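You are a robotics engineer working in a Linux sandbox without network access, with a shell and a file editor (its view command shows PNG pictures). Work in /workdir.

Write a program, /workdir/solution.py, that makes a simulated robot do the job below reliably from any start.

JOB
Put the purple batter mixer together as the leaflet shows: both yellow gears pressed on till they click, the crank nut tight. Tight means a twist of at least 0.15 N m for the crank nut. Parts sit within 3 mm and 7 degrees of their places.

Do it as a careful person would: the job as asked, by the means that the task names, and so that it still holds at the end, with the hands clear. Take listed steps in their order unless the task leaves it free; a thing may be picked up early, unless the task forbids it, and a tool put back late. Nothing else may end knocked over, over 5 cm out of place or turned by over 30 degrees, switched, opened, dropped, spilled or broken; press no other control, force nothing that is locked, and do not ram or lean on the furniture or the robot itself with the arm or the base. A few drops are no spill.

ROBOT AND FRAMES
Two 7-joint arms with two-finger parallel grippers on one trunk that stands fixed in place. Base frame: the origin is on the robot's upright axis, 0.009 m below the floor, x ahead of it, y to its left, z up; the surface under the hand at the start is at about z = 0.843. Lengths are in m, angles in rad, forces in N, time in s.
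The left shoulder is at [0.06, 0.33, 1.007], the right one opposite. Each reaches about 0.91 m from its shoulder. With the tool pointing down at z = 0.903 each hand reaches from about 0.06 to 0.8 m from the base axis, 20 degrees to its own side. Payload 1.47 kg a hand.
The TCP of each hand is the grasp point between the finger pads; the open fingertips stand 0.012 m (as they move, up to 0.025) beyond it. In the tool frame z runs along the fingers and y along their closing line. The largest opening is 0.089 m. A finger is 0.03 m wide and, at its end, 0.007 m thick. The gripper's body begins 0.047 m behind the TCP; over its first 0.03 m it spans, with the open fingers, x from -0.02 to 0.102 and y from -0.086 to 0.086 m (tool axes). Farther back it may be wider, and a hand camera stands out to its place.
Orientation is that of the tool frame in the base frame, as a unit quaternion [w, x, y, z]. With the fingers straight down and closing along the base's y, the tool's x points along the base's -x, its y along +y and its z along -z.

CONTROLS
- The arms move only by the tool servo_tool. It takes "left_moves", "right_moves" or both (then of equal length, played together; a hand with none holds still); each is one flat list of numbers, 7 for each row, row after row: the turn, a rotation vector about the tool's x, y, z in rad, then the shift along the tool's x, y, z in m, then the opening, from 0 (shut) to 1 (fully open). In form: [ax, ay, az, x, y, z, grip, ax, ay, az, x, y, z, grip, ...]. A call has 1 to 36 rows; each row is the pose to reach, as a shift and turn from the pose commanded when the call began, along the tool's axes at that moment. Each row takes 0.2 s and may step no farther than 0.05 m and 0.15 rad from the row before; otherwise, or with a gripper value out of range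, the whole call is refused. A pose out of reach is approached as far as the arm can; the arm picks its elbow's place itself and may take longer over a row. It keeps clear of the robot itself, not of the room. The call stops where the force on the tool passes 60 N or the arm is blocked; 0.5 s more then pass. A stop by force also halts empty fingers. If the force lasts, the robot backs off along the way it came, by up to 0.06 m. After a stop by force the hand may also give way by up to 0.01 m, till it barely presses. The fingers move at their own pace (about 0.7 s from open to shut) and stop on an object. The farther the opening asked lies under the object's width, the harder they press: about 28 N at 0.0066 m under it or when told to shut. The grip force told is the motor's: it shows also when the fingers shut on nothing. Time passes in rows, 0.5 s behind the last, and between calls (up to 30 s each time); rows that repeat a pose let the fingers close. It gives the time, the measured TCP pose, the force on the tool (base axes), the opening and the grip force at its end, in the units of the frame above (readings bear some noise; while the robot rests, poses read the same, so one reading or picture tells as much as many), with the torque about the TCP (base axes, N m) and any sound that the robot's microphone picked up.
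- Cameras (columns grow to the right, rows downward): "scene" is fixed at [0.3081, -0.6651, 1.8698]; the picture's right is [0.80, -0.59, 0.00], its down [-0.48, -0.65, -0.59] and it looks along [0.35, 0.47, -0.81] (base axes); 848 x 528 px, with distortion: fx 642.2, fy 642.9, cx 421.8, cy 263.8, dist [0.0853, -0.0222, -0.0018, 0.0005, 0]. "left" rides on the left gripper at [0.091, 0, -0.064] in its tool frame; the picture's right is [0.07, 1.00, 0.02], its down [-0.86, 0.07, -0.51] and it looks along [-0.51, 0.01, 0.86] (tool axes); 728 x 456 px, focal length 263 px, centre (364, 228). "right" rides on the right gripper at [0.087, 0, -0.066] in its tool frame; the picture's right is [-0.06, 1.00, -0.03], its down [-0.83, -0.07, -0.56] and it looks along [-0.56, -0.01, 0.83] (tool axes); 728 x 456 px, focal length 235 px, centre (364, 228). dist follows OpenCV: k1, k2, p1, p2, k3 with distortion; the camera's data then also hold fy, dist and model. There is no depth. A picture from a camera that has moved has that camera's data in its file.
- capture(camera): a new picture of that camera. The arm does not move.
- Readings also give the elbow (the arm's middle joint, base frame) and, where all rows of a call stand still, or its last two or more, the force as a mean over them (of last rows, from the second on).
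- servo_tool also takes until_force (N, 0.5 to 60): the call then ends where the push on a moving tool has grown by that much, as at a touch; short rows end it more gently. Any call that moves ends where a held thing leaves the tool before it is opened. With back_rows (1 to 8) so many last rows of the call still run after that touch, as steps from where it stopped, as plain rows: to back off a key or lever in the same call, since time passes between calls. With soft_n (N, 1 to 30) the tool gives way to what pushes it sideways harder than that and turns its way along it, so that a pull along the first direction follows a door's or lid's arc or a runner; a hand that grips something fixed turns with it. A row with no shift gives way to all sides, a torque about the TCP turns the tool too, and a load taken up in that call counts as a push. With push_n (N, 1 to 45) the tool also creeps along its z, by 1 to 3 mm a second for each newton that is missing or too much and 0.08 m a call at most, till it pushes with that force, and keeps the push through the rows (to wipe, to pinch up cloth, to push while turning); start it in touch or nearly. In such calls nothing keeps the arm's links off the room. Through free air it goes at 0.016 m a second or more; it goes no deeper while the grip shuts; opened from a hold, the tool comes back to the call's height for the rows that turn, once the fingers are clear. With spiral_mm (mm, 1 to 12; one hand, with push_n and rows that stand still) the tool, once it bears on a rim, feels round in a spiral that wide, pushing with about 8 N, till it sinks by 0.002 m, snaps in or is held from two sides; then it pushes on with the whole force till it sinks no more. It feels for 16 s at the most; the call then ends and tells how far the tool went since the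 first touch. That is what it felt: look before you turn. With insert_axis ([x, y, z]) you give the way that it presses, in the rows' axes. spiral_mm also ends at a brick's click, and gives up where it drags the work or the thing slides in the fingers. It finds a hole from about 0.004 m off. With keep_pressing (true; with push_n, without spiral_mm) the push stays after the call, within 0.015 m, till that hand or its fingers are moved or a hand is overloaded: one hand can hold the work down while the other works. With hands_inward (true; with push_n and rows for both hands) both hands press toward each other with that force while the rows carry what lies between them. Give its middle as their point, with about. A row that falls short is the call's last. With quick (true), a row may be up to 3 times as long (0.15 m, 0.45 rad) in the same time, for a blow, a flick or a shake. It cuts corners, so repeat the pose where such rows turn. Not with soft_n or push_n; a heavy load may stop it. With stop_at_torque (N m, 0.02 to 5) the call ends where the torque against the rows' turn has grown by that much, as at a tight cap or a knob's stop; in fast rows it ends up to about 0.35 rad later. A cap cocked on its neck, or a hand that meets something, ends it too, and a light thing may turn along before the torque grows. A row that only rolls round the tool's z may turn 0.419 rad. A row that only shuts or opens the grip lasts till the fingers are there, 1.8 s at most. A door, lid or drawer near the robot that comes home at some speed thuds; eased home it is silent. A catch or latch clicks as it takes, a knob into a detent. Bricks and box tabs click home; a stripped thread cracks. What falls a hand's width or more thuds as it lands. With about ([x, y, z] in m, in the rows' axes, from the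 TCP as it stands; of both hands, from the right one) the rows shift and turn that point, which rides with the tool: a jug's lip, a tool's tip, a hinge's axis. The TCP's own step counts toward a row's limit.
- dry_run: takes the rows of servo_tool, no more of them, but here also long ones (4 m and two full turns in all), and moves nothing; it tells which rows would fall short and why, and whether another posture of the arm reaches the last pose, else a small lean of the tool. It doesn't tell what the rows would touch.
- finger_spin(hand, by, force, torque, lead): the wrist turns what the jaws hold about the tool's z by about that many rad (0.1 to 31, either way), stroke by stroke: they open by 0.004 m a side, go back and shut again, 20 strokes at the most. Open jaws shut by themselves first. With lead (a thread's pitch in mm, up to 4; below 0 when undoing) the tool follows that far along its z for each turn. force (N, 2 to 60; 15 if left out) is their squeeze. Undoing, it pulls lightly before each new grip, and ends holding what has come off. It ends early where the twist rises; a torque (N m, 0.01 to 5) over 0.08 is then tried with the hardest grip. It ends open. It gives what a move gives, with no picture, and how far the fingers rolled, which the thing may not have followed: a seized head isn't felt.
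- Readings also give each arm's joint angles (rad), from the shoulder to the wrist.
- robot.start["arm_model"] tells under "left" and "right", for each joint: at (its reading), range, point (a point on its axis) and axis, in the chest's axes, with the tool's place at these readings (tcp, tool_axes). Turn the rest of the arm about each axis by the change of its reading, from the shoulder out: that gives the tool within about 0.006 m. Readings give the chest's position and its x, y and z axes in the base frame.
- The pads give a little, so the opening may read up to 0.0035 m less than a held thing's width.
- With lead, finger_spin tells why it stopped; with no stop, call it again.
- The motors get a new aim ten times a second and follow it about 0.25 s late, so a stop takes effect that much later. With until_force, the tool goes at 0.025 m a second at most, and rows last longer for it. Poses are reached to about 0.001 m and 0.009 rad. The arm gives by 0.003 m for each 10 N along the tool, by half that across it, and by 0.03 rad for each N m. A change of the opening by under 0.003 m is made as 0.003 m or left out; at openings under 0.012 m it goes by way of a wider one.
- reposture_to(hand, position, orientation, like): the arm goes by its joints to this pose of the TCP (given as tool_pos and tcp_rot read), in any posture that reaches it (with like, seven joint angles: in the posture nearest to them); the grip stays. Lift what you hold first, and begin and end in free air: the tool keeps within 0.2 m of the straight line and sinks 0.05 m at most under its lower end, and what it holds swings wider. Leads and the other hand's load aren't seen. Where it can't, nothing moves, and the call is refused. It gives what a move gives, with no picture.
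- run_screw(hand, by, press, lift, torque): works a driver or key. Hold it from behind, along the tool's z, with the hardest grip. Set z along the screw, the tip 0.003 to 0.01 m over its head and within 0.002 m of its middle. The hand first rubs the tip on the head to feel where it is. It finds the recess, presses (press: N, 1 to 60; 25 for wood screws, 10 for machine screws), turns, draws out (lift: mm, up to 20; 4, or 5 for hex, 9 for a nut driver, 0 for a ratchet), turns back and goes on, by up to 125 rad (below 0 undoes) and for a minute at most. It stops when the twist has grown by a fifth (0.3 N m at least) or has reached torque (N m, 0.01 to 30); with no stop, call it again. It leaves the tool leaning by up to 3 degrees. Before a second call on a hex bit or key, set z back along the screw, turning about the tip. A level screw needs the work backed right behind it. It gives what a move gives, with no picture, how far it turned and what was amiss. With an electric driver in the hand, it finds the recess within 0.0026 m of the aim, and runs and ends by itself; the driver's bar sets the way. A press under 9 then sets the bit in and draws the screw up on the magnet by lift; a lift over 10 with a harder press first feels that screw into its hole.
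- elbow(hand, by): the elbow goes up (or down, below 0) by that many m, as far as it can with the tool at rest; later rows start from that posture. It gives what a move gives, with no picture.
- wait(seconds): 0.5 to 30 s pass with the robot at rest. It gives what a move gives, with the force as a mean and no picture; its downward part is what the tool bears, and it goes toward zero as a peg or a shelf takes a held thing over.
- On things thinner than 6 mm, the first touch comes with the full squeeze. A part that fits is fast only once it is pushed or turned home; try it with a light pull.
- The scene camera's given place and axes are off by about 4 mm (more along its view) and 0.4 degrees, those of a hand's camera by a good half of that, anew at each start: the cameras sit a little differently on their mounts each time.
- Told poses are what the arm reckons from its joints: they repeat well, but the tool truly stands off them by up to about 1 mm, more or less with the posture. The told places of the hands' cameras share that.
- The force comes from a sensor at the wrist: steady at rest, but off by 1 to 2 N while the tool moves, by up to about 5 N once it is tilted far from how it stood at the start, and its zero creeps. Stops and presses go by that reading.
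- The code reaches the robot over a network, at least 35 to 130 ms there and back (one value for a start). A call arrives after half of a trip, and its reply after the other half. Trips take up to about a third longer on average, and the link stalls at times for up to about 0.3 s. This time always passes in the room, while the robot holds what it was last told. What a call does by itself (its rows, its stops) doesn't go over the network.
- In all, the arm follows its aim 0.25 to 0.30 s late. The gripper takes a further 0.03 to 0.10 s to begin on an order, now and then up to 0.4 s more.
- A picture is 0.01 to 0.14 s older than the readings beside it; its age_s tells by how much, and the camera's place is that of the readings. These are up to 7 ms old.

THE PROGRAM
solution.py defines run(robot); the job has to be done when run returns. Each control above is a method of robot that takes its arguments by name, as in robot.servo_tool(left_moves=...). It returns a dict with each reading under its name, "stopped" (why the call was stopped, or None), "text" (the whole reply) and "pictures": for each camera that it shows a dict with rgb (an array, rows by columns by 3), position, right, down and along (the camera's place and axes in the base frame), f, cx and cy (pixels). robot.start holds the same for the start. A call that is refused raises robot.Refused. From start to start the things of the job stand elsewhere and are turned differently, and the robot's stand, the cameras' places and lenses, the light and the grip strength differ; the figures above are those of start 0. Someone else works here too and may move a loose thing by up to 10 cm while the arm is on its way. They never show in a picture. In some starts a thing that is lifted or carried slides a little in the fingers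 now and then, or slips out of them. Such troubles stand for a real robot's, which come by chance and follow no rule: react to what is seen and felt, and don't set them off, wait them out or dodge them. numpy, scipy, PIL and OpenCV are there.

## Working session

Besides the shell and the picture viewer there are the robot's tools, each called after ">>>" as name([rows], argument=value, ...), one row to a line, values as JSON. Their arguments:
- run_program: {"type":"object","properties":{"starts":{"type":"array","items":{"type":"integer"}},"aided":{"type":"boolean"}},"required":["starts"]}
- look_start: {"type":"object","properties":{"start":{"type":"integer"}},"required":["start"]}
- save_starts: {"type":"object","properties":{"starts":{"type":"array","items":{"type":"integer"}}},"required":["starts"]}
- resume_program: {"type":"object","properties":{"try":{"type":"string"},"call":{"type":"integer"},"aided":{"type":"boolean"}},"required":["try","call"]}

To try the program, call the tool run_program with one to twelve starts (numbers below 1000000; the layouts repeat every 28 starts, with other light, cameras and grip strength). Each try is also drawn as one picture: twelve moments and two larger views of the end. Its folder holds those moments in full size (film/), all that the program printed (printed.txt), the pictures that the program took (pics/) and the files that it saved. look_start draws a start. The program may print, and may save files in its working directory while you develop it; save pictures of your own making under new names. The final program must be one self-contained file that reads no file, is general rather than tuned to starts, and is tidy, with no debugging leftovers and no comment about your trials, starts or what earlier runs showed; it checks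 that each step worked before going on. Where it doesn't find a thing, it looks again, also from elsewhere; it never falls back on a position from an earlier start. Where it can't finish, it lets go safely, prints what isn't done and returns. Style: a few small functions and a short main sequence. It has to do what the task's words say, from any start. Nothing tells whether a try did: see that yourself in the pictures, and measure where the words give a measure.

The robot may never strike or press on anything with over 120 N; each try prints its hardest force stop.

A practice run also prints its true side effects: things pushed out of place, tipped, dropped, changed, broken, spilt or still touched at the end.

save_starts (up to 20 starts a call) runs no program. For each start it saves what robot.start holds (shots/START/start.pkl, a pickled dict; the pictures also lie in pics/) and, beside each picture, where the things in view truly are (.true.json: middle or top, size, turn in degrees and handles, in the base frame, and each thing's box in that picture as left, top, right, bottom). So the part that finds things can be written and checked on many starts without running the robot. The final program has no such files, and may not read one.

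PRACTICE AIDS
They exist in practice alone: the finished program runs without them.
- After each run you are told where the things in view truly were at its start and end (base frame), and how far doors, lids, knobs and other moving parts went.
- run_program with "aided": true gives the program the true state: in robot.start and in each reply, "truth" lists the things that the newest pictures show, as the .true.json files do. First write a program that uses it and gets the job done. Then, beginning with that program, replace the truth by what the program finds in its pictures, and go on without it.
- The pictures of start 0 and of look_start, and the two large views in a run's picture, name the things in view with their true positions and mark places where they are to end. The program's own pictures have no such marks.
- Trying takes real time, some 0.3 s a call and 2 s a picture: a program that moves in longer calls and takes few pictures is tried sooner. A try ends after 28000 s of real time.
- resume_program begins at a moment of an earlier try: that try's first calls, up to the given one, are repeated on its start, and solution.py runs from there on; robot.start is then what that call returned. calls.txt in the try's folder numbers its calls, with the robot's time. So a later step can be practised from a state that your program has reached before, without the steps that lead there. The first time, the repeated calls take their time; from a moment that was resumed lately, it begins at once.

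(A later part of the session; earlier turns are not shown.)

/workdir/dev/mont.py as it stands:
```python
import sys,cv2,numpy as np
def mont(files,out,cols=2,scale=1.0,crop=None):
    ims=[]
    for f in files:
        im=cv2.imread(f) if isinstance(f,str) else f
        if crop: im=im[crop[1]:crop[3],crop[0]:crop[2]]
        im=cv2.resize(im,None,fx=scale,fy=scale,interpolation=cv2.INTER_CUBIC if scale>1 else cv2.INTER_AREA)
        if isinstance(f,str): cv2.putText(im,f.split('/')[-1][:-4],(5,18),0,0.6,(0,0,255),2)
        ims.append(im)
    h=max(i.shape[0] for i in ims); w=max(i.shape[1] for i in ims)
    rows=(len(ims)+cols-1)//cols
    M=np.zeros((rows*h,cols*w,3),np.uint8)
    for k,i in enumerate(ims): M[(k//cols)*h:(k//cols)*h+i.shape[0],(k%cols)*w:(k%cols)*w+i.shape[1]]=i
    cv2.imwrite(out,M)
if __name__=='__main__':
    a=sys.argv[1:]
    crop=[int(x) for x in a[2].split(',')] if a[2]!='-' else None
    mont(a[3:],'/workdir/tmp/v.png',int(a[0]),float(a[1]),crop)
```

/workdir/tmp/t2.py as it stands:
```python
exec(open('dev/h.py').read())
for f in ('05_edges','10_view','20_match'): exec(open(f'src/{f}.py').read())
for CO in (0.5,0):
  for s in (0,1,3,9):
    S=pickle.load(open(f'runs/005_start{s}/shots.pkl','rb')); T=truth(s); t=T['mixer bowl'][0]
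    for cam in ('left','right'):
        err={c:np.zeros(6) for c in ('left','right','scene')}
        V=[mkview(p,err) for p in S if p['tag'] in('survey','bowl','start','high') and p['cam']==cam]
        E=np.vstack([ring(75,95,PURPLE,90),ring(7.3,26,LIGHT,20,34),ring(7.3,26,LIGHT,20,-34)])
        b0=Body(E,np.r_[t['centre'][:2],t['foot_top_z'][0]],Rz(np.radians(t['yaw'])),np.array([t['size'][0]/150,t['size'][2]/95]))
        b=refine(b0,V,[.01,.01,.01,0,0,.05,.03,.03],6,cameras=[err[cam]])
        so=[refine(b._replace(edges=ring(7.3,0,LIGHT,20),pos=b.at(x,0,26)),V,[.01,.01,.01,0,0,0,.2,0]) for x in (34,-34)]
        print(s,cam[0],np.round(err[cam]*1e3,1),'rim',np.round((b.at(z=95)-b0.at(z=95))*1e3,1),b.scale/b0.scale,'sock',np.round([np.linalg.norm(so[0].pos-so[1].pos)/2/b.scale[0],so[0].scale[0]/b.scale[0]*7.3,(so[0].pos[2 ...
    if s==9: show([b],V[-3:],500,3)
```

```bash
cd /workdir && cat src/60_bench.py
```

```text
# ---------------------------------------------------------------- the table as far as it is known

SWEEP = ((0.36, 0.38, 0.35), (0.5, 0.46, 0.6), (0.66, 0.36, 0.6), (0.66, 0.12, 0.6), (0.48, 0.07, 0.6), (0.35, 0.12, 0.35))
RELAY = 4       # the cost of setting a part down to take it anew


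class Bench:
    def __init__(self, robot):
        self.robot, self.hands = robot, [Hand(robot, "left"), Hand(robot, "right")]
        self.table = min(hand.pos[2] for hand in self.hands) - 0.3
        self.clutter, self.bare = np.zeros(COLUMNS.shape[:2]), None
        self.mixer, self.loose, self.done = None, [], []
        self.skew = 0.0     # how far the lid has turned in the bowl

    @property
    def step(self):
        return STEPS[min(len(self.done), len(STEPS) - 1)]

    def bodies(self, without=None):
        fitted = [step.goal(self.mixer) for step in self.done]
        return [self.mixer, *fitted, *(part for part in self.loose if part is not without)]

    def room(self, without=None):
        return Room(self.table, self.clutter, self.bodies(without))

    def replace(self, old, *new):
        self.loose = [part for part in self.loose if part is not old] + list(new)

    # ---- getting about

    def go(self, hand, pose):
        """Takes a hand to a pose by the clearest of many routes."""
        room, routes = self.room(), []
        far = np.linalg.norm((pose - hand.aim)[:2]) > 0.14
        for k in range(100):
            ends = np.array([hand.aim, pose])
            ends[:, 2] = max(*ends[:, 2], self.table + 0.2 * far) + k % 5 * 0.05
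            ends[:, :2] += unit(hand.shoulder[:2] - ends[:, :2]) * RANDOM.uniform(0, 0.002 * k, (2, 1)) * (k > 4)
            middle = np.median(hand.between(*ends, 0.01), 0) + RANDOM.normal(0, 0.001 * k, 6) * (1, 1, 0, 0, 2, 0)
            stops = [hand.aim, ends[0], *[middle] * (k > 40), ends[1], pose]
            rows = np.vstack([hand.between(a, b, 0.012) for a, b in itertools.pairwise(stops)])
            cost = room.cost(hand, rows, hand.width, hand.held)
            routes.append((cost.sum() + 0.15 * len(rows), cost - hand.arm(rows)[0], stops))
            if not far and cost.max() < cost[[0, -1]].max() + 0.3:
                break
        _, crowding, stops = min(routes, key=lambda route: route[0])
        if crowding.max() > crowding[0] + BARRED:
            raise Trouble(f"the way of the {hand.side} hand is barred")
        for stop in stops[1:]:
            if np.abs(wrap(stop - hand.aim)).max() > 0.002:
                sinking = stop[2] < min(hand.aim[2] - 0.012, self.table + 0.29)
                if hand.move(stop, 0.025, **{"until_force": 12} if sinking else {}):
                    raise Trouble(f"the {hand.side} hand met something on its way down")
                hand.lift_elbow()

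    def near(self, hand, pose):
        """The free pose that is nearest to this one."""
        shifts = grid(span(0.14, 0.02), span(0.14, 0.02), (0, 0.02, 0.05))
        cost = self.room().cost(hand, pose + shifts, hand.width, hand.held)
        return pose + shifts[np.argmin(cost + 25 * np.linalg.norm(shifts, axis=1))]

    def park(self, hand):
        if abs(hand.aim[1]) < 0.4 or hand.aim[0] > 0.42 or hand.aim[2] < self.table + 0.3:
            self.go(hand, np.array([0.36, 0.48 * hand.sign, self.table + 0.32, 0, 0, 0]))

    def make_way(self, hand):
        self.park(self.hands[hand is self.hands[0]])

    def look_from(self, hand, poses):
        self.make_way(hand)
        views = []
        for pose in poses:
            self.go(hand, self.near(hand, np.array(pose)))
            views.append(hand.look(self.table))
        return views

    def glance(self, hand, pose, aside=0.045):
        """Views from either side of a pose, and from the pose itself."""
        back = -0.055 if pose[4] > -0.3 else 0.02
        shifts = np.array([(back, aside, 0.01), (back, -aside, 0.01), (0, 0, 0)]) @ turned(pose[3]).T
        return self.look_from(hand, pose + np.c_[shifts, np.zeros((3, 3))])

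    # ---- looking round

    def find_mixer(self):
        """Spreads the arms and finds the bowl, from higher up if need be."""
        views, height = [hand.look(self.table) for hand in self.hands], max(hand.pos[2] for hand in self.hands) + 0.04
        for hand in self.hands:
            hand.move(np.r_[hand.aim[:2], height, hand.aim[3:]], 0.03)
            hand.move(np.r_[0.44, 0.28 * hand.sign, height, hand.aim[3:]], 0.03)
            hand.lift_elbow()
        for inward in (0, 0.5, -0.4):
            for hand in self.hands:
                hand.move((0.44, 0.28 * hand.sign, height, -inward * hand.sign, 0.6, 0), 0.03)
                views.append(hand.look(self.table))
            views.append(View(self.robot.capture(camera="scene")["pictures"]["scene"], np.zeros(6), self.table))
            bowl = find_bowl(views, height)
            if max(support(refine(bowl, [view], BOWL_DOUBT[:3]), [view]) for view in views) > SURE:
                self.mixer, self.table = bowl, bowl.pos[2]
                return
        raise Trouble("the bowl isn't to be seen")

    def sweep(self):
        return [view for hand in self.hands for view in self.look_from(
            hand, [(x, y * hand.sign, self.table + 0.32, 0, lean, 0) for x, y, lean in SWEEP])]

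    def calibrate(self, views, felt=None):
        """Fits the bowl together with the mounting errors of the hands' cameras; `felt` is the table's height."""
        cameras = [hand.error for hand in self.hands]
        for reach in (8, 4):
            self.mixer = refine(fit_sockets(self.mixer, views), views, BOWL_DOUBT, reach, cameras=cameras)
        if felt and abs(felt - self.mixer.pos[2]) < 0.006:
            bowl = self.mixer._replace(pos=np.r_[self.mixer.pos[:2], felt])
            self.mixer = refine(bowl, views, np.r_[BOWL_DOUBT[:2], 0, BOWL_DOUBT[3:]], 8, cameras=cameras)
        self.table = self.mixer.pos[2]

    def feel_table(self):
        """The table's height, by a light touch on a free spot."""
        spot = self.spots(0.07)[0]
        hand = self.hands[int(spot[1] < 0)]
        self.make_way(hand)
        hand.jaws(0.02)
        self.go(hand, self.near(hand, np.r_[spot[:2], self.table + TIP + 0.02, 0, 0, 0]))
        height = hand.touch(np.r_[hand.aim[:2], self.table + TIP - 0.012, hand.aim[3:]]) and hand.pos[2] - TIP
        hand.move(raised(hand.aim, 0.15))
        hand.jaws(OPENING)
        return height

    def circle_bowl(self, hand):
        """Close views of the bowl from several sides."""
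        out = heading(self.mixer.pos - hand.shoulder)
        sides = ((-2, 0), (-0.7, 0.5), (0.7, 0), (2, -0.2))
        return self.look_from(hand, [np.r_[self.mixer.pos + 0.18 * UP, out + turn, lean, 0] for turn, lean in sides])

    def take_stock(self, views):
        """Finds the parts that are still to be fitted, and maps whatever else stands on the table."""
        self.loose, kinds = [], [step.kind for step in STEPS[len(self.done):]]
        for _, group in itertools.groupby(kinds, id):
            kind, *more = group
            self.loose += find_parts(kind, views, self.mixer, (0.22, -0.7), (1.02, 0.7), 1 + len(more), self.bodies()[1:])
        self.clutter, self.bare = skyline(views, self.table)
        for body in self.bodies():
            self.clutter[footprint(body, 0.025)] = 0
            self.bare |= footprint(body, 0.025)

    def survey(self):
        """Looks the whole table over; the first time, it calibrates the cameras too."""
        if self.bare is None:
            self.find_mixer()
            views = self.sweep()
            self.calibrate(views)
            self.take_stock(views)
            felt = self.feel_table()
            self.calibrate(views + [view for hand in self.hands for view in self.circle_bowl(hand)], felt)
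        else:
            views = self.sweep()
            self.track_mixer(views)
        self.take_stock(views)

    def track_mixer(self, views):
        """Brings the mixer's place up to date; tells by how far it had moved."""
        before = self.mixer.showing(self.step.mixer)
        mixer = track(before, views)
        if support(mixer, views) < SURE:
            other = search(before, views, grid(span(0.12, 0.006), span(0.12, 0.006)), 0.008)
            other = refine(other, views, (0.01, 0.01), reach=12)
            other = track(search(other, views, grid(0, 0, 0, 0, 0, span(1.57, 0.03)), 0.002), views)
            mixer = max(mixer, other, key=lambda body: support(body, views))
        if support(mixer, views) < LIKELY:
            raise Trouble("the mixer isn't to be seen")
        self.mixer, moved = mixer, np.linalg.norm(mixer.pos - before.pos)
        if moved < 0.012 and any(step.kind is LID for step in self.done):
            self.skew += wrap(mixer.yaw - before.yaw, np.pi)
        return moved

    def track_part(self, part, views):
        """The part where it is now, at or near its last place."""
        found = [track(part, views)]
        if support(found[0], views) < SURE:
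            low, high = part.mark[:2] - 0.14, part.mark[:2] + 0.14
            found += find_parts(part.kind, views, self.mixer, low, high, 1, self.bodies(part)[1:])
        best = max(found, key=lambda body: support(body, views))
        if support(best, views) < LIKELY:
            raise Trouble(f"the {part.kind.name} isn't where it was")
        self.replace(part, best)
        return best

    # ---- choosing a hand and a grip

    def spots(self, radius, without=None):
        """Free spots just over the middle of the table."""
        free = self.bare & ~np.any([footprint(body, 0.01) for body in self.bodies(without)], 0)
        spots = COLUMNS[::4, ::4, 0].reshape(-1, 3) + (self.table + 0.012) * UP
        tight = np.maximum(radius - 0.01 * ndimage.distance_transform_edt(free)[::4, ::4].ravel(), 0)
        far = np.linalg.norm(spots[:, :2] - (0.5, 0), axis=1)
        return spots[np.argsort(far + 30 * tight + RANDOM.uniform(0, 0.2, len(spots)))[:14]]

    def rests(self, part):
        """The part set down on free spots, in several headings."""
        return spun(part, np.arange(0, 6.28, np.pi / 5), self.spots(np.ptp(part.bulk[:, :2], axis=0).max() / 2 + 0.03, part))

    def costs(self, room, hand, poses, width):
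        """What it costs to go down to these poses, and to come up again."""
        flat = poses.reshape(-1, 6)
        cost = room.cost(hand, flat, width + PLAY) + hand.arm(raised(flat, 0.06))[0] + 0.5 * abs(flat[:, 4])
        return (cost + BARRED * (abs(flat[:, 5]) > 0.5)).reshape(poses.shape[:-1])

    def plan(self, part, step, direct=True):
        """The cheapest way to the part's seat: its cost, the hand, the grip, and where to set the part down first."""
        room, (poses, width) = self.room(part), grips(part, self.table)

        def costs(goals, leaning=0):
            ends = carried(poses, part, goals)
            return np.array([self.costs(room, hand, ends, width) + leaning * abs(ends[..., 4]) for hand in self.hands])

        take = costs(spun(part, [0])) + RANDOM.uniform(0, 0.2, len(poses))
        finish = costs(step.goals(self.mixer), 0 if part.kind is BEATER else 30)
        finish = np.percentile(finish, 30 if part.kind is NUT else 0, 1, keepdims=True)
        total, rests = take + finish + BARRED * (not direct), None
        if part.tilt > 0.6 and part.kind is not BEATER:
            rests = self.rests(righted(part))
            total = take + costs(rests) + RELAY
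        elif total.min() > RELAY:
            spots = self.rests(part)
            there = costs(spots)
            relayed = take + there + (there + finish).min((0, 2))[:, None] + RELAY
            if relayed.min() < total.min():
                total, rests = relayed, spots
        hand, spot, grip = np.unravel_index(total.argmin(), total.shape)
        rest = rests and carried(poses, part, rests)[spot, grip]
        return Plan(total.min(), self.hands[hand], part, poses[grip], rest)


class Plan(NamedTuple):
    cost: float
    hand: Hand
    part: Body
    grip: np.ndarray
    rest: np.ndarray    # the pose in which the hand sets the part down on its way; None if it goes straight to its seat
```

```bash
cd /workdir && cat src/70_work.py; cat dev/hook.py; cat dev/b.sh dev/s.sh dev/l.sh; cat dev/sub.py
```

```text
# ---------------------------------------------------------------- handling parts

PROBES = np.vstack([np.zeros((1, 3)), ring(1.3, 0, count=6)[:, :3], ring(2.7, 0, count=10)[:, :3]]) / 1000
SEATED = 0.003      # a part is home within this height of its seat
SNUG, TIGHT = 0.11, 0.3         # twists on the nut, in N m: where it has come down, and where it is left
PITCH, NOTCH = 1.25, 0.012      # the thread's pitch in the outlines' units, and the turn from one pose of a stroke to the next


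def bringing(hand, goals):
    """The hand's poses that bring its load to each of the goals."""
    return carried(hand.pose[None], hand.load, goals)[:, 0]


def check_grip(hand, views):
    """Sees whether the part has slid in the fingers; the last of the views is from where the hand is now."""
    views, basis = [copy.copy(view) for view in views], turned(hand.pose[3])
    for view in views:
        view.data = views[-1].data
    slid = search(hand.load, views, grid(0, span(0.001, 0.001), span(0.009, 0.001) - 0.007), basis=basis)
    kept, slid = (refine(part, views, GRIP_DOUBT, basis=basis) for part in (hand.load, slid))
    hand.load = slid if support(slid, views) > support(kept, views) + 0.08 else kept


def pick_up(bench, plan):
    """Takes the part as planned; tells False, with nothing taken, if it no longer lies as it did."""
    hand, hover = plan.hand, plan.part.bulk[:, 2].max() + 0.04
    part = bench.track_part(plan.part, bench.glance(hand, np.r_[plan.grip[:2], hover + 0.01, plan.grip[3:]]))
    poses, width = grips(part, bench.table)
    changes = np.abs(wrap(poses - plan.grip)) @ (10, 10, 10, 1, 1, 1)
    if changes.min() > 0.3:
        return False
    grip = poses[changes.argmin()]
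    hand.jaws(width + PLAY)
    bench.go(hand, np.r_[grip[:2], hover, grip[3:]])
    if hand.touch(grip, 5) and hand.pos[2] > grip[2] + 0.003:
        raise Trouble(f"the fingers met something beside the {part.kind.name}")
    hand.jaws(0)
    if abs(hand.width + 0.001 - width) > 0.004:
        raise Trouble(f"the fingers didn't get the {part.kind.name}")
    hand.load = part
    bench.replace(part)
    if not bench.step.entered(part, bench.mixer):
        hand.move(raised(hand.aim, 0.04), 0.008)
    return True


def let_go(hand):
    """Opens the jaws a little and draws them up till they are clear of the part."""
    top = hand.load.bulk[:, 2].max()
    hand.jaws(hand.width + 0.014)
    hand.move(np.r_[hand.aim[:2], top + 0.04, hand.aim[3:]], 0.008)


def set_down(bench, hand, pose):
    """Lowers the held part onto the table, from a pose over a free spot."""
    air = (pose[:3] + hand.held.bulk @ tool_axes(pose).T)[:, 2].min() - bench.table
    bench.go(hand, raised(pose, 0.025 - air))
    hand.touch(raised(pose, -0.01 - air))
    bench.loose.append(hand.load)
    let_go(hand)


def fetch(bench, step):
    """Gets the step's part into a hand that can fit it, by way of the table if it has to be turned or passed on."""
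    for _ in range(6):
        parts = [part for part in bench.loose if part.kind is step.kind]
        if not parts:
            raise Trouble(f"the {step.kind.name} isn't to be seen")
        parts = [part for part in parts if step.entered(part, bench.mixer)] or parts
        plan = min((bench.plan(part, step) for part in parts), key=lambda p: p.cost)
        if plan.cost >= BARRED:
            raise Trouble(f"no hand can get at the {step.kind.name}")
        if pick_up(bench, plan):
            if plan.rest is None:
                return plan.hand
            set_down(bench, plan.hand, plan.rest)
    raise Trouble(f"the {step.kind.name} doesn't come to lie so that it can be fitted")


def clear_way(bench):
    """Moves to a free spot each part that the growing mixer would put out of reach."""
    for count, step in list(enumerate(STEPS))[len(bench.done):]:
        for part in [part for part in bench.loose if part.kind is step.kind]:
            later = copy.copy(bench)
            later.done, later.loose = STEPS[:count], [part]
            cost = later.plan(part, step).cost
            if cost > BARRED / 3:
                plan = bench.plan(part, step, direct=False)
                if plan.cost < min(cost - 2 * RELAY, BARRED) and pick_up(bench, plan):
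                    set_down(bench, plan.hand, plan.rest)


def line_up(bench, hand, step):
    """Brings the held part over its seat, by a fresh look at both; gives the pose in which it will be seated."""
    for _ in range(3):
        poses = bringing(hand, step.goals(bench.mixer))
        choice = bench.costs(bench.room(), hand, poses, hand.width).argmin()
        top = max(body.bulk[:, 2].max() for body in bench.bodies()[:len(bench.done) + 1])
        lift = top + 0.015 - step.goal(bench.mixer).pos[2]
        views = bench.glance(hand, raised(poses[choice], lift), 0.13 if step.kind is LID else 0.05)
        if bench.track_mixer([view.hiding(views[-1].project(hand.load.bulk)) for view in views]) < 0.01:
            break
    check_grip(hand, views)
    return bringing(hand, step.goals(bench.mixer))[choice]


def lower(bench, hand, step, pose):
    """Lowers the held part onto its shaft by feel; where it meets a rim, tries again a little aside."""
    depth = (step.entry - step.seat) * bench.mixer.scale[1]
    bench.go(hand, raised(pose, depth + 0.01))
    for offset in PROBES:
        aside = pose + np.r_[offset, 0, 0, 0]
        hand.move(raised(aside, depth), 0.004)
        hand.touch(raised(aside, -0.006))
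        if step.entered(hand.load, bench.mixer):
            return
    raise Trouble(f"the {step.kind.name} doesn't find its way in")


def turning(hand, turns):
    """The hand's poses that turn its load about its own upright by each of the angles."""
    return carried(hand.aim[None], hand.load, spun(hand.load, turns))[:, 0]


def push_home(bench, hand, step):
    """Presses the part onto its seat, rocking it till its teeth or flats meet."""
    for rock in (0, 0.05, 0.15, 0.3):
        hand.press(step.force, turning(hand, rock * np.sin(np.linspace(0, 2 * np.pi, 16)) * (step.kind is not LID)))
        hand.press(1)
        if step.gap(hand.load, bench.mixer) < SEATED:
            return
    raise Trouble(f"the {step.kind.name} doesn't go home")


def snap_on(bench, hand, step):
    """Presses the gear harder and harder till it clicks; one that is down already has clicked before."""
    clicks = hand.clicks
    for force in (*np.linspace(12, step.force, 7), step.force):
        if hand.press(force) or hand.clicks > clicks:
            break
    hand.press(1)
    if hand.clicks == clicks and (force < step.force or step.gap(hand.load, bench.mixer) > SEATED):
        raise Trouble("the gear doesn't click")


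def stroke(bench, hand):
    """The poses of the longest free clockwise stroke round the held nut, and where among them the hand is now."""
    arc = turning(hand, -span(6, NOTCH))
    cost, middle = bench.room().cost(hand, arc, hand.width + 0.012), len(arc) // 2
    stretch = np.cumsum(cost > cost[middle] + 6)
    free = np.flatnonzero(stretch == stretch[middle])[1:]
    if len(free) * NOTCH < 0.8:
        raise Trouble("there is no room to turn the nut")
    return arc[free], middle - free[0]


def reach_back(hand, arc, height):
    """Takes the nut anew at the start of the stroke."""
    held = hand.held
    hand.press(1)
    hand.jaws(hand.width + 0.012)
    arc[:, 2] = height
    for rows in np.array_split(arc[::10][::-1], 2):
        hand.play(rows)
    hand.jaws(0)
    hand.held = held


def screw_on(bench, hand, step):
    """Runs the nut down, slowly toward the end; then tightens it under a push that keeps the mixer from turning."""
    (arc, at), gap = stroke(bench, hand), step.gap(hand.load, bench.mixer)
    seat, idle, snug = hand.pos[2] - gap, hand.torque[2], False
    while gap > -0.006:
        if at > len(arc) - 22:
            reach_back(hand, arc[:at], seat + max(gap, 0))
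            at, idle = 0, hand.torque[2]
        pace, force, twist = (1, step.force, TIGHT) if snug else (10 if gap > 0.002 else 4, 10, SNUG)
        for stage in np.arange(force, (hand.force - hand.tare)[2] + 4, -8)[::-1]:
            hand.press(stage)
        arc[:, 2], before = hand.aim[2], at
        stopped = hand.press(force, arc[at + pace::pace][:30], stop_at_torque=max(twist + idle - hand.torque[2], 0.04))
        at = np.abs(wrap(arc[:, 3] - hand.aim[3])).argmin()
        gap -= (at - before) * NOTCH / (2 * np.pi) * PITCH * bench.mixer.scale[1]
        if snug and "torque" in str(stopped):
            if gap > SEATED:
                raise Trouble("the nut jams before it is down")
            return
        snug = "torque" in str(stopped) or hand.torque[2] - idle > SNUG
    raise Trouble("the nut doesn't get tight")


def square_up(bench, hand):
    """Lets go of the tight nut; if the lid has turned in the bowl, turns it back by the nut, without any push."""
    for _ in range(3):
        pose, held = hand.aim, hand.held
        let_go(hand)
        bench.track_mixer(bench.glance(hand, hand.aim))
        if not 0.04 < abs(bench.skew) < 0.2 or np.linalg.norm((bench.mixer.pos - hand.pos)[:2]) > 0.02:
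            return
        if hand.touch(pose):
            return
        hand.jaws(0)
        hand.held = held
        hand.play(turning(hand, np.linspace(0, -bench.skew, 8)))
    let_go(hand)


def fit(bench, step):
    hand = fetch(bench, step)
    if not step.entered(hand.load, bench.mixer):
        lower(bench, hand, step, line_up(bench, hand, step))
    finish = snap_on if step.kind is GEAR else screw_on if step.kind is NUT else push_home
    finish(bench, hand, step)
    bench.done.append(step)
    square_up(bench, hand) if step.kind is NUT else let_go(hand)


def clear_hands(bench):
    """Leaves a held part on its shaft or puts it down, and takes both hands out of the way."""
    for hand in sorted(bench.hands, key=lambda h: h.pos[2]):
        if hand.held and not bench.step.entered(hand.load, bench.mixer):
            hand.move(raised(hand.aim, 0.06), until_force=10)
            poses = bringing(hand, bench.rests(hand.load))
            set_down(bench, hand, poses[bench.costs(bench.room(), hand, poses, hand.width).argmin()])
        elif hand.pos[2] < bench.table + 0.25:
            hand.jaws(hand.width + 0.014)
            hand.move(raised(hand.aim, 0.06), until_force=10)
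        bench.park(hand)


def run(robot):
    bench = Bench(robot)
    for _ in range(6):
        try:
            if bench.bare is not None:
                clear_hands(bench)
            bench.survey()
            clear_way(bench)
            for step in STEPS[len(bench.done):]:
                fit(bench, step)
            break
        except (Trouble, robot.Refused) as trouble:
            print(f"Looking again, since {trouble}.")
    with contextlib.suppress(Trouble, robot.Refused):
        clear_hands(bench)
    missing = [step.kind.name for step in STEPS[len(bench.done):]]
    print("Not fitted: " + ", ".join(missing) if missing else "The mixer is put together.")


# ---- development hooks
import pickle, time, traceback, os
LOG, SHOTS, FITS, TRUTH = open('log.txt', 'w'), [], [], [[]]
NAMES={'beater':'wire beater','lid':'mixer lid','small gear':'small gear','drive gear':'drive gear','crank':'mixer crank','crank nut':'crank nut','bowl':'mixer bowl'}
MID={'beater':(0,0,59),'lid':(0,0,35),'small gear':(0,0,10),'drive gear':(0,0,20),'crank':(27.4,0,18),'crank nut':(0,0,8),'bowl':(0,0,47.5)}
def log(*a): print(*a, file=LOG, flush=True)
def r(x, n=1, k=1000): return np.round(np.asarray(x, float) * k, n).tolist()
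def off(b):
    c = b.at(*MID[b.kind.name]); ts = [t for t in TRUTH[0] if t['name'] == NAMES[b.kind.name]]
    s = f'{b.kind.name} at {r(c, 0)} yaw {np.degrees(b.yaw):.0f} tilt {np.degrees(b.tilt):.0f}'
    if not ts: return s
    t = min(ts, key=lambda t: np.linalg.norm(c - t['centre']))
    return s + f' ERR {r(c - t["centre"])} true yaw {t["yaw"]} tilt {t["tilt"]}'
def wrapped(owner, name, after=None, before=None):
    get, put = (owner.__getitem__, owner.__setitem__) if isinstance(owner, dict) else (lambda n: getattr(owner, n), lambda n, v: setattr(owner, n, v))
    f = get(name)
    def g(*a, **k):
        if before: before(*a, **k)
        out = f(*a, **k)
        if after: after(out, *a, **k)
        return out
    put(name, g)
CALLS = [0]
def _read(_, s, rep):
    if rep.get('truth'): TRUTH[0] = rep['truth']
    extra = [l[:150] for l in rep['text'].split('\n') if not l.startswith(('left_', 'right_', 'chest', 't:', 'truth')) and 'joints allow' not in l and 'icture' not in l]
    log('   .', CALLS[0], rep.get('t'), s.side[0], r(s.pos), r(s.pose[3:], 3, 1), 'F', rep[s.side + '_ft_force'], 'T', rep[s.side + '_wrist_torque'], 'w', r(s.width), 'q', r(rep[s.side + '_joint angles'], 1, 1), 'e', rep[s.side + '_elbow'][2], extra or '')
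def _view(_, s, picture, error, table, hidden=()):
    s.n = len(SHOTS); SHOTS.append((picture, error, table, hidden))
def draw(tag, bodies, views, size=300):
    for v in views:
        px = np.vstack([outline(b, v)[0][outline(b, v)[1].any(1)] for b in bodies] + [v.project(bodies[0].mark[None])])
        c = (px.min(0) + px.max(0)) / 2; h = min(400, np.ptp(px, axis=0).max() / 2 + 15); k = size / 2 / h
        im = cv2.warpAffine(v.data['rgb'][:, :, ::-1], np.array([[k, 0, size / 2 - k * c[0]], [0, k, size / 2 - k * c[1]]]), (size, size), flags=cv2.INTER_CUBIC)
        im = np.clip(im * (215 / max(60, np.percentile(im, 99.5))), 0, 255).astype(np.uint8)
        for q in (px - c) * k + size / 2: cv2.circle(im, (int(round(q[0])), int(round(q[1]))), 1, (0, 0, 255), -1)
        cv2.putText(im, f'{tag} #{v.n}', (3, 14), 0, 0.5, (255, 255, 0), 2)
        os.makedirs('fits', exist_ok=True); cv2.imwrite(f'fits/{v.n:03d}.png', im)
    FITS.append((tag, [(b.kind.name, b.pos, b.axes, b.scale) for b in bodies], [v.n for v in views], TRUTH[0]))
G, LAST = globals(), {}
wrapped(Hand, 'read', _read); wrapped(View, '__init__', _view)
wrapped(Hand, 'look', lambda v, *a: LAST.update(view=v))
wrapped(Trouble, '__init__', lambda _, s, *a: log('TROUBLE', CALLS[0], *a))
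wrapped(Bench, 'calibrate', lambda _, s, V, felt=0: log('calibrated', r(felt), off(s.mixer), r(s.mixer.scale, 3), [r(h.error) for h in s.hands]))
wrapped(Bench, 'take_stock', lambda _, s, V: ([log('stock', off(b), '%.2f' % support(b, V)) for b in s.loose], LAST.update(clutter=s.clutter, bare=s.bare)))
wrapped(Bench, 'plan', None)
wrapped(G, 'pick_up', None, lambda b, p: log('plan', CALLS[0], p.part.kind.name, '%.1f' % p.cost, p.hand.side, r(p.grip, 2, 1), '' if p.rest is None else r(p.rest, 2, 1)))
wrapped(Bench, 'track_part', lambda b, s, part, V: (draw('part', [b], V), log('part', [v.n for v in V], off(b), 'moved', r(b.mark - part.mark), '%.2f' % support(b, V))))
wrapped(Bench, 'track_mixer', lambda d, s, V: (draw('mixer', [s.mixer], V[:3]), log('mixer', [v.n for v in V], off(s.mixer), 'moved', r(d), 'skew %.1f' % np.degrees(s.skew), '%.2f' % support(s.mixer, V))))
wrapped(G, 'check_grip', lambda _, h, V: (draw('held', [h.load], [LAST['view']]), log('held', LAST['view'].n, off(h.load), 'slid', r(h.held.mark - LAST['held'].mark), r(Rotation.from_matrix(h.held.axes @ LAST['held'].axes.T).as_rotvec()), '%.2f' % support(h.load, [LAST['view']]))), lambda h, V: LAST.update(held=h.held))
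for _n in ('lower', 'push_home', 'snap_on', 'screw_on'):
    wrapped(G, _n, lambda _, b, h, s, *a, n=_n: log(n, CALLS[0], r(h.load.pos - s.goal(b.mixer).pos)))
class Counted:
    def __init__(s, robot): s.robot = robot
    def __getattr__(s, n):
        f = getattr(s.robot, n)
        if n in ('start', 'Refused'): return f
        def g(**k):
            CALLS[0] += 1
            try: return f(**k)
            except s.robot.Refused as e: log('REFUSED', n, str(e)[:300]); raise
        return g
_run = run
def run(robot):
    t0 = time.process_time()
    try: _run(Counted(robot))
    except Exception: log(traceback.format_exc()); raise
    finally:
        pickle.dump((SHOTS, FITS, LAST.get('clutter'), LAST.get('bare')), open('views.pkl', 'wb')); log('cpu', time.process_time() - t0)
#!/bin/bash
cd /workdir; cat src/*.py "$@" dev/hook.py > solution.py; python3 -m py_compile solution.py
#!/bin/bash
# one-paragraph summary of runs
for r in "$@"; do echo "== $r"; grep -E '^(plan|lower|push|snap|screw|TROUBLE|REF|Trace|cpu)' runs/$r/log.txt | sed -E 's/^plan ([0-9]+) ([a-z ]+) ([0-9.]+) (.)[a-z]+ \[[^,]*,[^,]*,[^,]*,[^,]*, ([^,]*),[^]]*\] (\[?).*/\n\1 \2 c\3 \4 \5\6/; s/^(lower|push_home|snap_on|screw_on) [0-9]+ \[[^,]*,[^,]*, (.*)\]/\1 \2/; s/push_home/home/' | tr '\n' ' ' | sed 's/  / | /g; s/\[/>/g'; echo; grep '^calibrated' runs/$r/log.txt | tail -1 | sed -E 's/.*ERR (\[[^]]*\]).*/cal \1/' | cut -c1-40 | tr '\n' ' '; grep '^mixer' runs/$r/log.txt | tail -4 | sed -E 's/.*skew ([^ ]*) .*/skew \1/' | tr '\n' ' '; echo; done
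#!/bin/bash
# summary of a run's log
grep -v '^   \.' runs/$1/log.txt | cut -c1-${2:-170}
import glob
def sub(f,a,b):
    f=glob.glob(f'/workdir/src/{f}*')[0] if f[0].isdigit() else '/workdir/'+f
    s=open(f).read(); assert s.count(a)==1,(f,a,s.count(a)); open(f,'w').write(s.replace(a,b))
def between(f,a,z,b):
    f=glob.glob(f'/workdir/src/{f}*')[0] if f[0].isdigit() else '/workdir/'+f
    s=open(f).read(); assert s.count(a)==1,(f,a,s.count(a)); i=s.index(a); j=s.index(z,i+1) if z else len(s); open(f,'w').write(s[:i]+b+s[j:])
```

```bash
cd /workdir; ls dev runs; cat dev/o.py dev/t2.py dev/n.py
```

```text
dev:
b.sh
base0.py
base1.py
c.py
c2.py
e1.py
e2.py
e3.py
e4.py
e5.py
e6.py
e7.py
e8.py
h.py
hook.py
l.sh
mont.py
n.py
o.py
p1.py
p2.py
q.py
s.sh
sub.py
t1.py
t2.py
t3.py
t4.py
t5.py
t6.py
x1.py
x_nut.py

runs:
003_start0
004_start16
004_start2
004_start21
005_start0
005_start1
005_start10
005_start11
005_start2
005_start3
005_start4
005_start5
005_start6
005_start7
005_start8
005_start9
006_start15
007_start15
008_start15
009_start15
010_start15
011_start15
012_start15
013_start15
014_start15
015_start3
016_start15
017_start15
017_start8
018_start8
019_start3
020_start10
020_start8
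021_start0
021_start10
021_start15
021_start8
022_start8
023_start8
024_start12
024_start15
024_start19
024_start21
# offline replay helpers
import sys; sys.path[:0]=['/workdir/dev']
exec(open('/workdir/dev/h.py').read())
for f in sorted(glob.glob('/workdir/src/*.py')): exec(open(f).read())
KINDS={k.name:k for k in (BOWL,BEATER,LID,GEAR,DRIVE,CRANK,NUT)}
NAMES={'beater':'wire beater','lid':'mixer lid','small gear':'small gear','drive gear':'drive gear','crank':'mixer crank','crank nut':'crank nut','bowl':'mixer bowl'}
MID={'beater':(0,0,59),'lid':(0,0,35),'small gear':(0,0,10),'drive gear':(0,0,20),'crank':(27.4,0,18),'crank nut':(0,0,8),'bowl':(0,0,47.5)}
def r(x, n=1, k=1000): return np.round(np.asarray(x, float) * k, n).tolist()
def replay(run):
    S,F,C,B=pickle.load(open(f'/workdir/runs/{run}/views.pkl','rb'))
    return (lambda n: View(*S[n])),[(tag,Body(KINDS[b[0][0]],*b[0][1:]),ns,T) for tag,b,ns,T in F],C,B
def err(b,T):
    c=b.at(*MID[b.kind.name]); ts=[t for t in T if t['name']==NAMES[b.kind.name]]
    if not ts: return np.full(3,np.nan),np.nan
    t=min(ts,key=lambda t:np.linalg.norm(c-t['centre'])); return c-t['centre'],np.degrees(b.tilt)-t['tilt']
# finder test on the sweeps of logged runs: t2.py KINDS run[:first]...
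exec(open('/workdir/dev/o.py').read())
for a in sys.argv[2:]:
    run,*k=a.split(':'); k=int(k[0]) if k else 5
    Vn,F,C,B=replay(run); V=[Vn(n) for n in range(k,k+12)]; bowl=[f for f in F if f[0]=='mixer'][0][1]
    T=sum(truth(int(run.split('start')[1])%28).values(),[])
    for kind in sys.argv[1].split(','):
        kind=eval(kind)
        for b in find_parts(kind,V,bowl,(0.22,-.7),(1.02,.7),2 if kind is BEATER or kind is GEAR else 1):
            near=sorted((v for v in V if v.shows(b.mark)), key=lambda v: -v.pixels(1, b.mark))[:5]
            print(a,kind.name,r(b.mark,0),'yaw %.0f'%np.degrees(b.yaw),r(err(b,T)[0]),'%.2f'%support(b,near))
import sys,re,numpy as np
L=open(f'/workdir/runs/{sys.argv[1]}/log.txt').read().split('\n')
i=max(k for k,l in enumerate(L) if l.startswith('lower')); tot=0; prev=None; rows=[]
for l in L[i-1:]:
    if l.startswith('screw_on'): break
    m=re.match(r'   \. (\d+) (\S+) (\w) (\[.*?\]) (\[.*?\]) F (\[.*?\]) T (\[.*?\]) w (\S+) q (\[.*?\]) e (\S+) (.*)',l)
    if not m: continue
    p,a,F,T=(eval(m[k]) for k in (4,5,6,7)); q=eval(m[9])[6]
    if prev is not None and (F[2]>4 or 'torque' in m[11]): tot+=(prev-a[0]+0.2)%(2*np.pi)-0.2; rows.append(f'{m[1]} tot {tot:.1f} z {p[2]} F {F[0]:.0f},{F[1]:.0f},{F[2]:.0f} Tz {T[2]} w {m[8]} {m[11][:70] if "stopped" in m[11] or "heard" in m[11] else ""}')
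    prev=a[0]
n=int(sys.argv[2]) if len(sys.argv)>2 else 8
print('\n'.join(rows[:-4:max(1,len(rows)//n)]+rows[-4:]))
```

```bash
cd /workdir && python3 dev/n.py 024_start21 14; echo; python3 dev/n.py 024_start19 6; bash dev/l.sh 024_start21 | tail -22
```

```text
521 tot 0.0 z 1024.0 F -2,0,10 Tz 0.01 w 29.1 
528 tot 1.3 z 1023.9 F -4,-1,9 Tz 0.01 w 29.1 
530 tot 6.6 z 1022.3 F -1,-1,11 Tz 0.02 w 29.1 
537 tot 10.2 z 1021.7 F 3,1,10 Tz 0.02 w 28.8 
544 tot 11.9 z 1022.1 F 1,-1,10 Tz 0.02 w 28.8 
546 tot 17.2 z 1020.3 F 2,-1,10 Tz 0.03 w 28.8 
553 tot 20.7 z 1019.4 F 2,1,10 Tz 0.04 w 28.0 
560 tot 22.4 z 1019.5 F 0,-1,10 Tz 0.01 w 28.5 
562 tot 25.3 z 1019.0 F -2,3,10 Tz 0.04 w 28.5 
564 tot 27.8 z 1018.1 F 4,-1,10 Tz 0.04 w 28.5 
571 tot 29.2 z 1018.0 F -0,3,10 Tz 0.04 w 28.8 
573 tot 32.1 z 1016.9 F 2,0,10 Tz 0.04 w 28.8 
580 tot 33.2 z 1017.8 F 1,-0,10 Tz 0.02 w 29.1 
582 tot 34.4 z 1017.5 F 1,-0,9 Tz -0.01 w 29.1 
583 tot 34.4 z 1017.3 F 1,0,18 Tz 0.02 w 29.1 
584 tot 34.4 z 1017.2 F -2,-0,25 Tz 0.04 w 29.1 
585 tot 34.7 z 1014.7 F -1,0,1 Tz 0.05 w 28.0 ['stopped in row 28 (left hand): the torque grew by the amount asked; 

985 tot 0.0 z 869.4 F -2,1,10 Tz -0.02 w 26.0 
1000 tot 7.2 z 868.0 F -0,-0,9 Tz -0.02 w 25.5 
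1010 tot 17.7 z 866.7 F 0,0,9 Tz -0.02 w 25.5 
1025 tot 26.6 z 864.6 F 1,1,11 Tz -0.02 w 25.3 
1040 tot 33.6 z 863.7 F 1,0,9 Tz -0.03 w 25.5 
1050 tot 39.0 z 862.7 F 1,-1,10 Tz -0.03 w 25.5 
1052 tot 40.4 z 862.5 F 0,0,8 Tz -0.02 w 25.5 
1053 tot 40.4 z 862.3 F -0,1,17 Tz -0.04 w 25.5 
1054 tot 40.4 z 862.1 F -1,1,25 Tz -0.04 w 26.0 
1055 tot 40.5 z 859.0 F -0,0,0 Tz -0.01 w 25.3 ['stopped in row 17 (left hand): the torque grew by the amount asked; 
plan 367 drive gear 0.9 left [0.66, 0.21, 0.9, 0.57, 0.0, 0.0] 
part [61, 62, 63] drive gear at [664.0, 211.0, 864.0] yaw 122 tilt 0 ERR [0.5, 1.0, -0.5] true yaw -58.0 tilt 0 moved [-0.1, 0.4, 0.0] 0.53
mixer [64, 65, 66] bowl at [587.0, 101.0, 893.0] yaw 84 tilt 0 ERR [1.9, -0.3, 1.2] true yaw 82.0 tilt 0 moved 1.4 skew 1.9 0.83
held 66 drive gear at [588.0, 101.0, 1039.0] yaw 173 tilt 0 ERR [-0.1, 1.1, 0.4] true yaw -7.0 tilt 0 slid [0.0, -0.4, -0.2] [-0.0, -0.0, 4.3] 0.54
lower 407 [-0.4, 1.2, -1.0]
push_home 409 [-0.2, 1.1, -1.0]
plan 411 crank 1.2 left [0.38, 0.06, 0.88, 0.33, 0.0, 0.0] 
part [67, 68, 69] crank at [389.0, 35.0, 862.0] yaw -71 tilt 0 ERR [0.5, -0.1, -1.0] true yaw -71.0 tilt 0 moved [-0.3, 0.6, -0.7] 0.71
mixer [70, 71, 72] bowl at [587.0, 102.0, 892.0] yaw 84 tilt 0 ERR [1.9, 2.0, 0.0] true yaw 82.0 tilt 0 moved 1.8 skew 1.4 0.86
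held 72 crank at [584.0, 71.0, 1037.0] yaw -96 tilt 0 ERR [0.8, -0.1, 0.2] true yaw -96.0 tilt 0 slid [0.0, 0.7, -0.5] [-0.0, 0.0, 3.0] 0.47
lower 444 [-0.3, -0.2, 0.4]
push_home 446 [-0.3, -0.2, 0.6]
plan 448 crank nut 5.5 right [0.72, -0.33, 0.88, 5.5, 0.12, 0.0] [0.5, -0.07, 0.89, -0.79, 0.12, -0.0]
part [73, 74, 75] crank nut at [726.0, -328.0, 853.0] yaw -42 tilt 0 ERR [-0.1, 0.2, -0.1] true yaw 23.0 tilt 0 moved [-0.2, -0.3, -1.8] 0.92
plan 481 crank nut 1.4 left [0.51, -0.07, 0.87, 5.89, 0.0, 0.0] 
part [76, 77, 78] crank nut at [507.0, -73.0, 852.0] yaw -53 tilt 0 ERR [0.9, 0.7, -1.0] true yaw 23.0 tilt 0 moved [1.6, 0.5, -1.1] 0.88
mixer [79, 80, 81] bowl at [587.0, 102.0, 893.0] yaw 83 tilt 0 ERR [2.1, 1.9, 0.6] true yaw 82.0 tilt 0 moved 0.6 skew 0.7 0.58
held 81 crank nut at [587.0, 102.0, 1032.0] yaw -126 tilt 0 ERR [1.3, 0.2, -0.5] true yaw -51.0 tilt 1 slid [-0.0, -0.7, -0.2] [-0.0, -0.2, 0.1] 0.82
lower 520 [0.4, -0.3, 6.1]
screw_on 585 [-0.1, 0.6, -3.3]
mixer [82, 83, 84] bowl at [589.0, 103.0, 893.0] yaw 84 tilt 0 ERR [1.9, 2.4, 0.7] true yaw 81.0 tilt 0 moved 2.4 skew 1.4 0.59
cpu 67.397410854
```

```bash
cd /workdir && ls runs/024_start21 runs/024_start21/film; cat dev/h.py; head -c 1500 runs/024_start21/printed.txt; ls start0/pics
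```

```text
runs/024_start21:
calls.txt
film
film.png
fits
log.txt
pics
printed.txt
solution.py
views.pkl

runs/024_start21/film:
00_0s.png
01_34s.png
02_71s.png
03_128s.png
04_182s.png
05_270s.png
06_382s.png
07_529s.png
08_739s.png
09_870s.png
10_1025s.png
11_1204s.png
import numpy as np, cv2, pickle, glob, json, sys, time
from scipy.spatial.transform import Rotation as Rot
from scipy import ndimage
sys.path.insert(0,'/workdir/dev')
from mont import mont
np.set_printoptions(precision=4, suppress=True, linewidth=170)
CO=0.5
def unit(v): return v/np.linalg.norm(v,axis=-1,keepdims=True)
def truth(s):
    th={}
    for n in (s,):
        for f in glob.glob(f'/workdir/shots/{n}/pics/*.true.json'):
            for t in json.load(open(f))['things']:
                th[(t['name'],round(t['centre'][0],1),round(t['centre'][1],2))]=t
    T={}
    for t in th.values(): T.setdefault(t['name'],[]).append(t)
    return T
from typing import NamedTuple
Rotation=Rot
MOUNT_DOUBT=[.003]*3+[.004]*3
def unit(v): return v/(np.linalg.norm(v,axis=-1,keepdims=True)+1e-12)
def Rz(a): return Rot.from_euler('z',a).as_matrix()
def box(x,y,z): return np.array([(a,b,c) for a in x for b in y for c in z],float)
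def mkview(p,err,table):
    if p['cam']=='scene': return View(p,err['scene'],table)
    w=p['width']/2
    hid=[box((-.017,.017),(s*(w-.002),s*(w+.012)),(-.03,.015+0.3*(.0444-w))) for s in (1,-1)]+[box((-.02,.022),(s*w,s*(w+.04)),(-.08,-.022)) for s in (1,-1)]+[box((-.02,.031),(-.06,.06),(-.08,-.044))]
    return View(p,err[p['cam']],table,[p['p']+h@p['R'].T for h in hid])
def show(bodies,views,size=400,cols=4,pad=10,out='/workdir/tmp/v.png',ret=False,dots=True):
    ims=[]
    for v in views:
        px=np.vstack([outline(b,v)[0] for b in bodies])
        c=(px.min(0)+px.max(0))/2; h=min(400,np.ptp(px,axis=0).max()/2+pad); k=size/2/h
        M=np.array([[k,0,size/2-k*c[0]],[0,k,size/2-k*c[1]]])
        im=cv2.warpAffine(v.data['rgb'][:,:,::-1],M,(size,size),flags=cv2.INTER_CUBIC)
        im=np.clip(im*(215/max(60,np.percentile(im,99.5))),0,255).astype(np.uint8)
        if dots:
            for q in (px-c)*k+size/2: cv2.circle(im,(int(round(q[0])),int(round(q[1]))),1,(0,0,255),-1)
        ims.append(im)
    if ret: return ims
    mont(ims,out,cols)

def hmap(H,bare,s,table,k=4):
    im=cv2.applyColorMap((H*900).astype(np.uint8),cv2.COLORMAP_JET); im[H==0]=200; im[bare]=255
    im=cv2.resize(im,(160*k,100*k),interpolation=cv2.INTER_NEAREST)
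    for nme,ts in truth(s).items():
        for t in ts:
            c=(int((t['centre'][1]+.8)*100*k),int((t['centre'][0]-.1)*100*k))
            if 'leaf' not in nme: cv2.circle(im,c,int(t['size'][0]*50*k),(0,0,0),1)
            cv2.putText(im,'%s %.0f'%(nme.split()[-1],100*(t['foot_top_z'][1]-table)),(c[0]+8,c[1]-8),0,.4,(0,0,0),1)
    return im
The mixer is put together.
000_left.json
000_left.png
000_right.json
000_right.png
000_scene.json
000_scene.png
```

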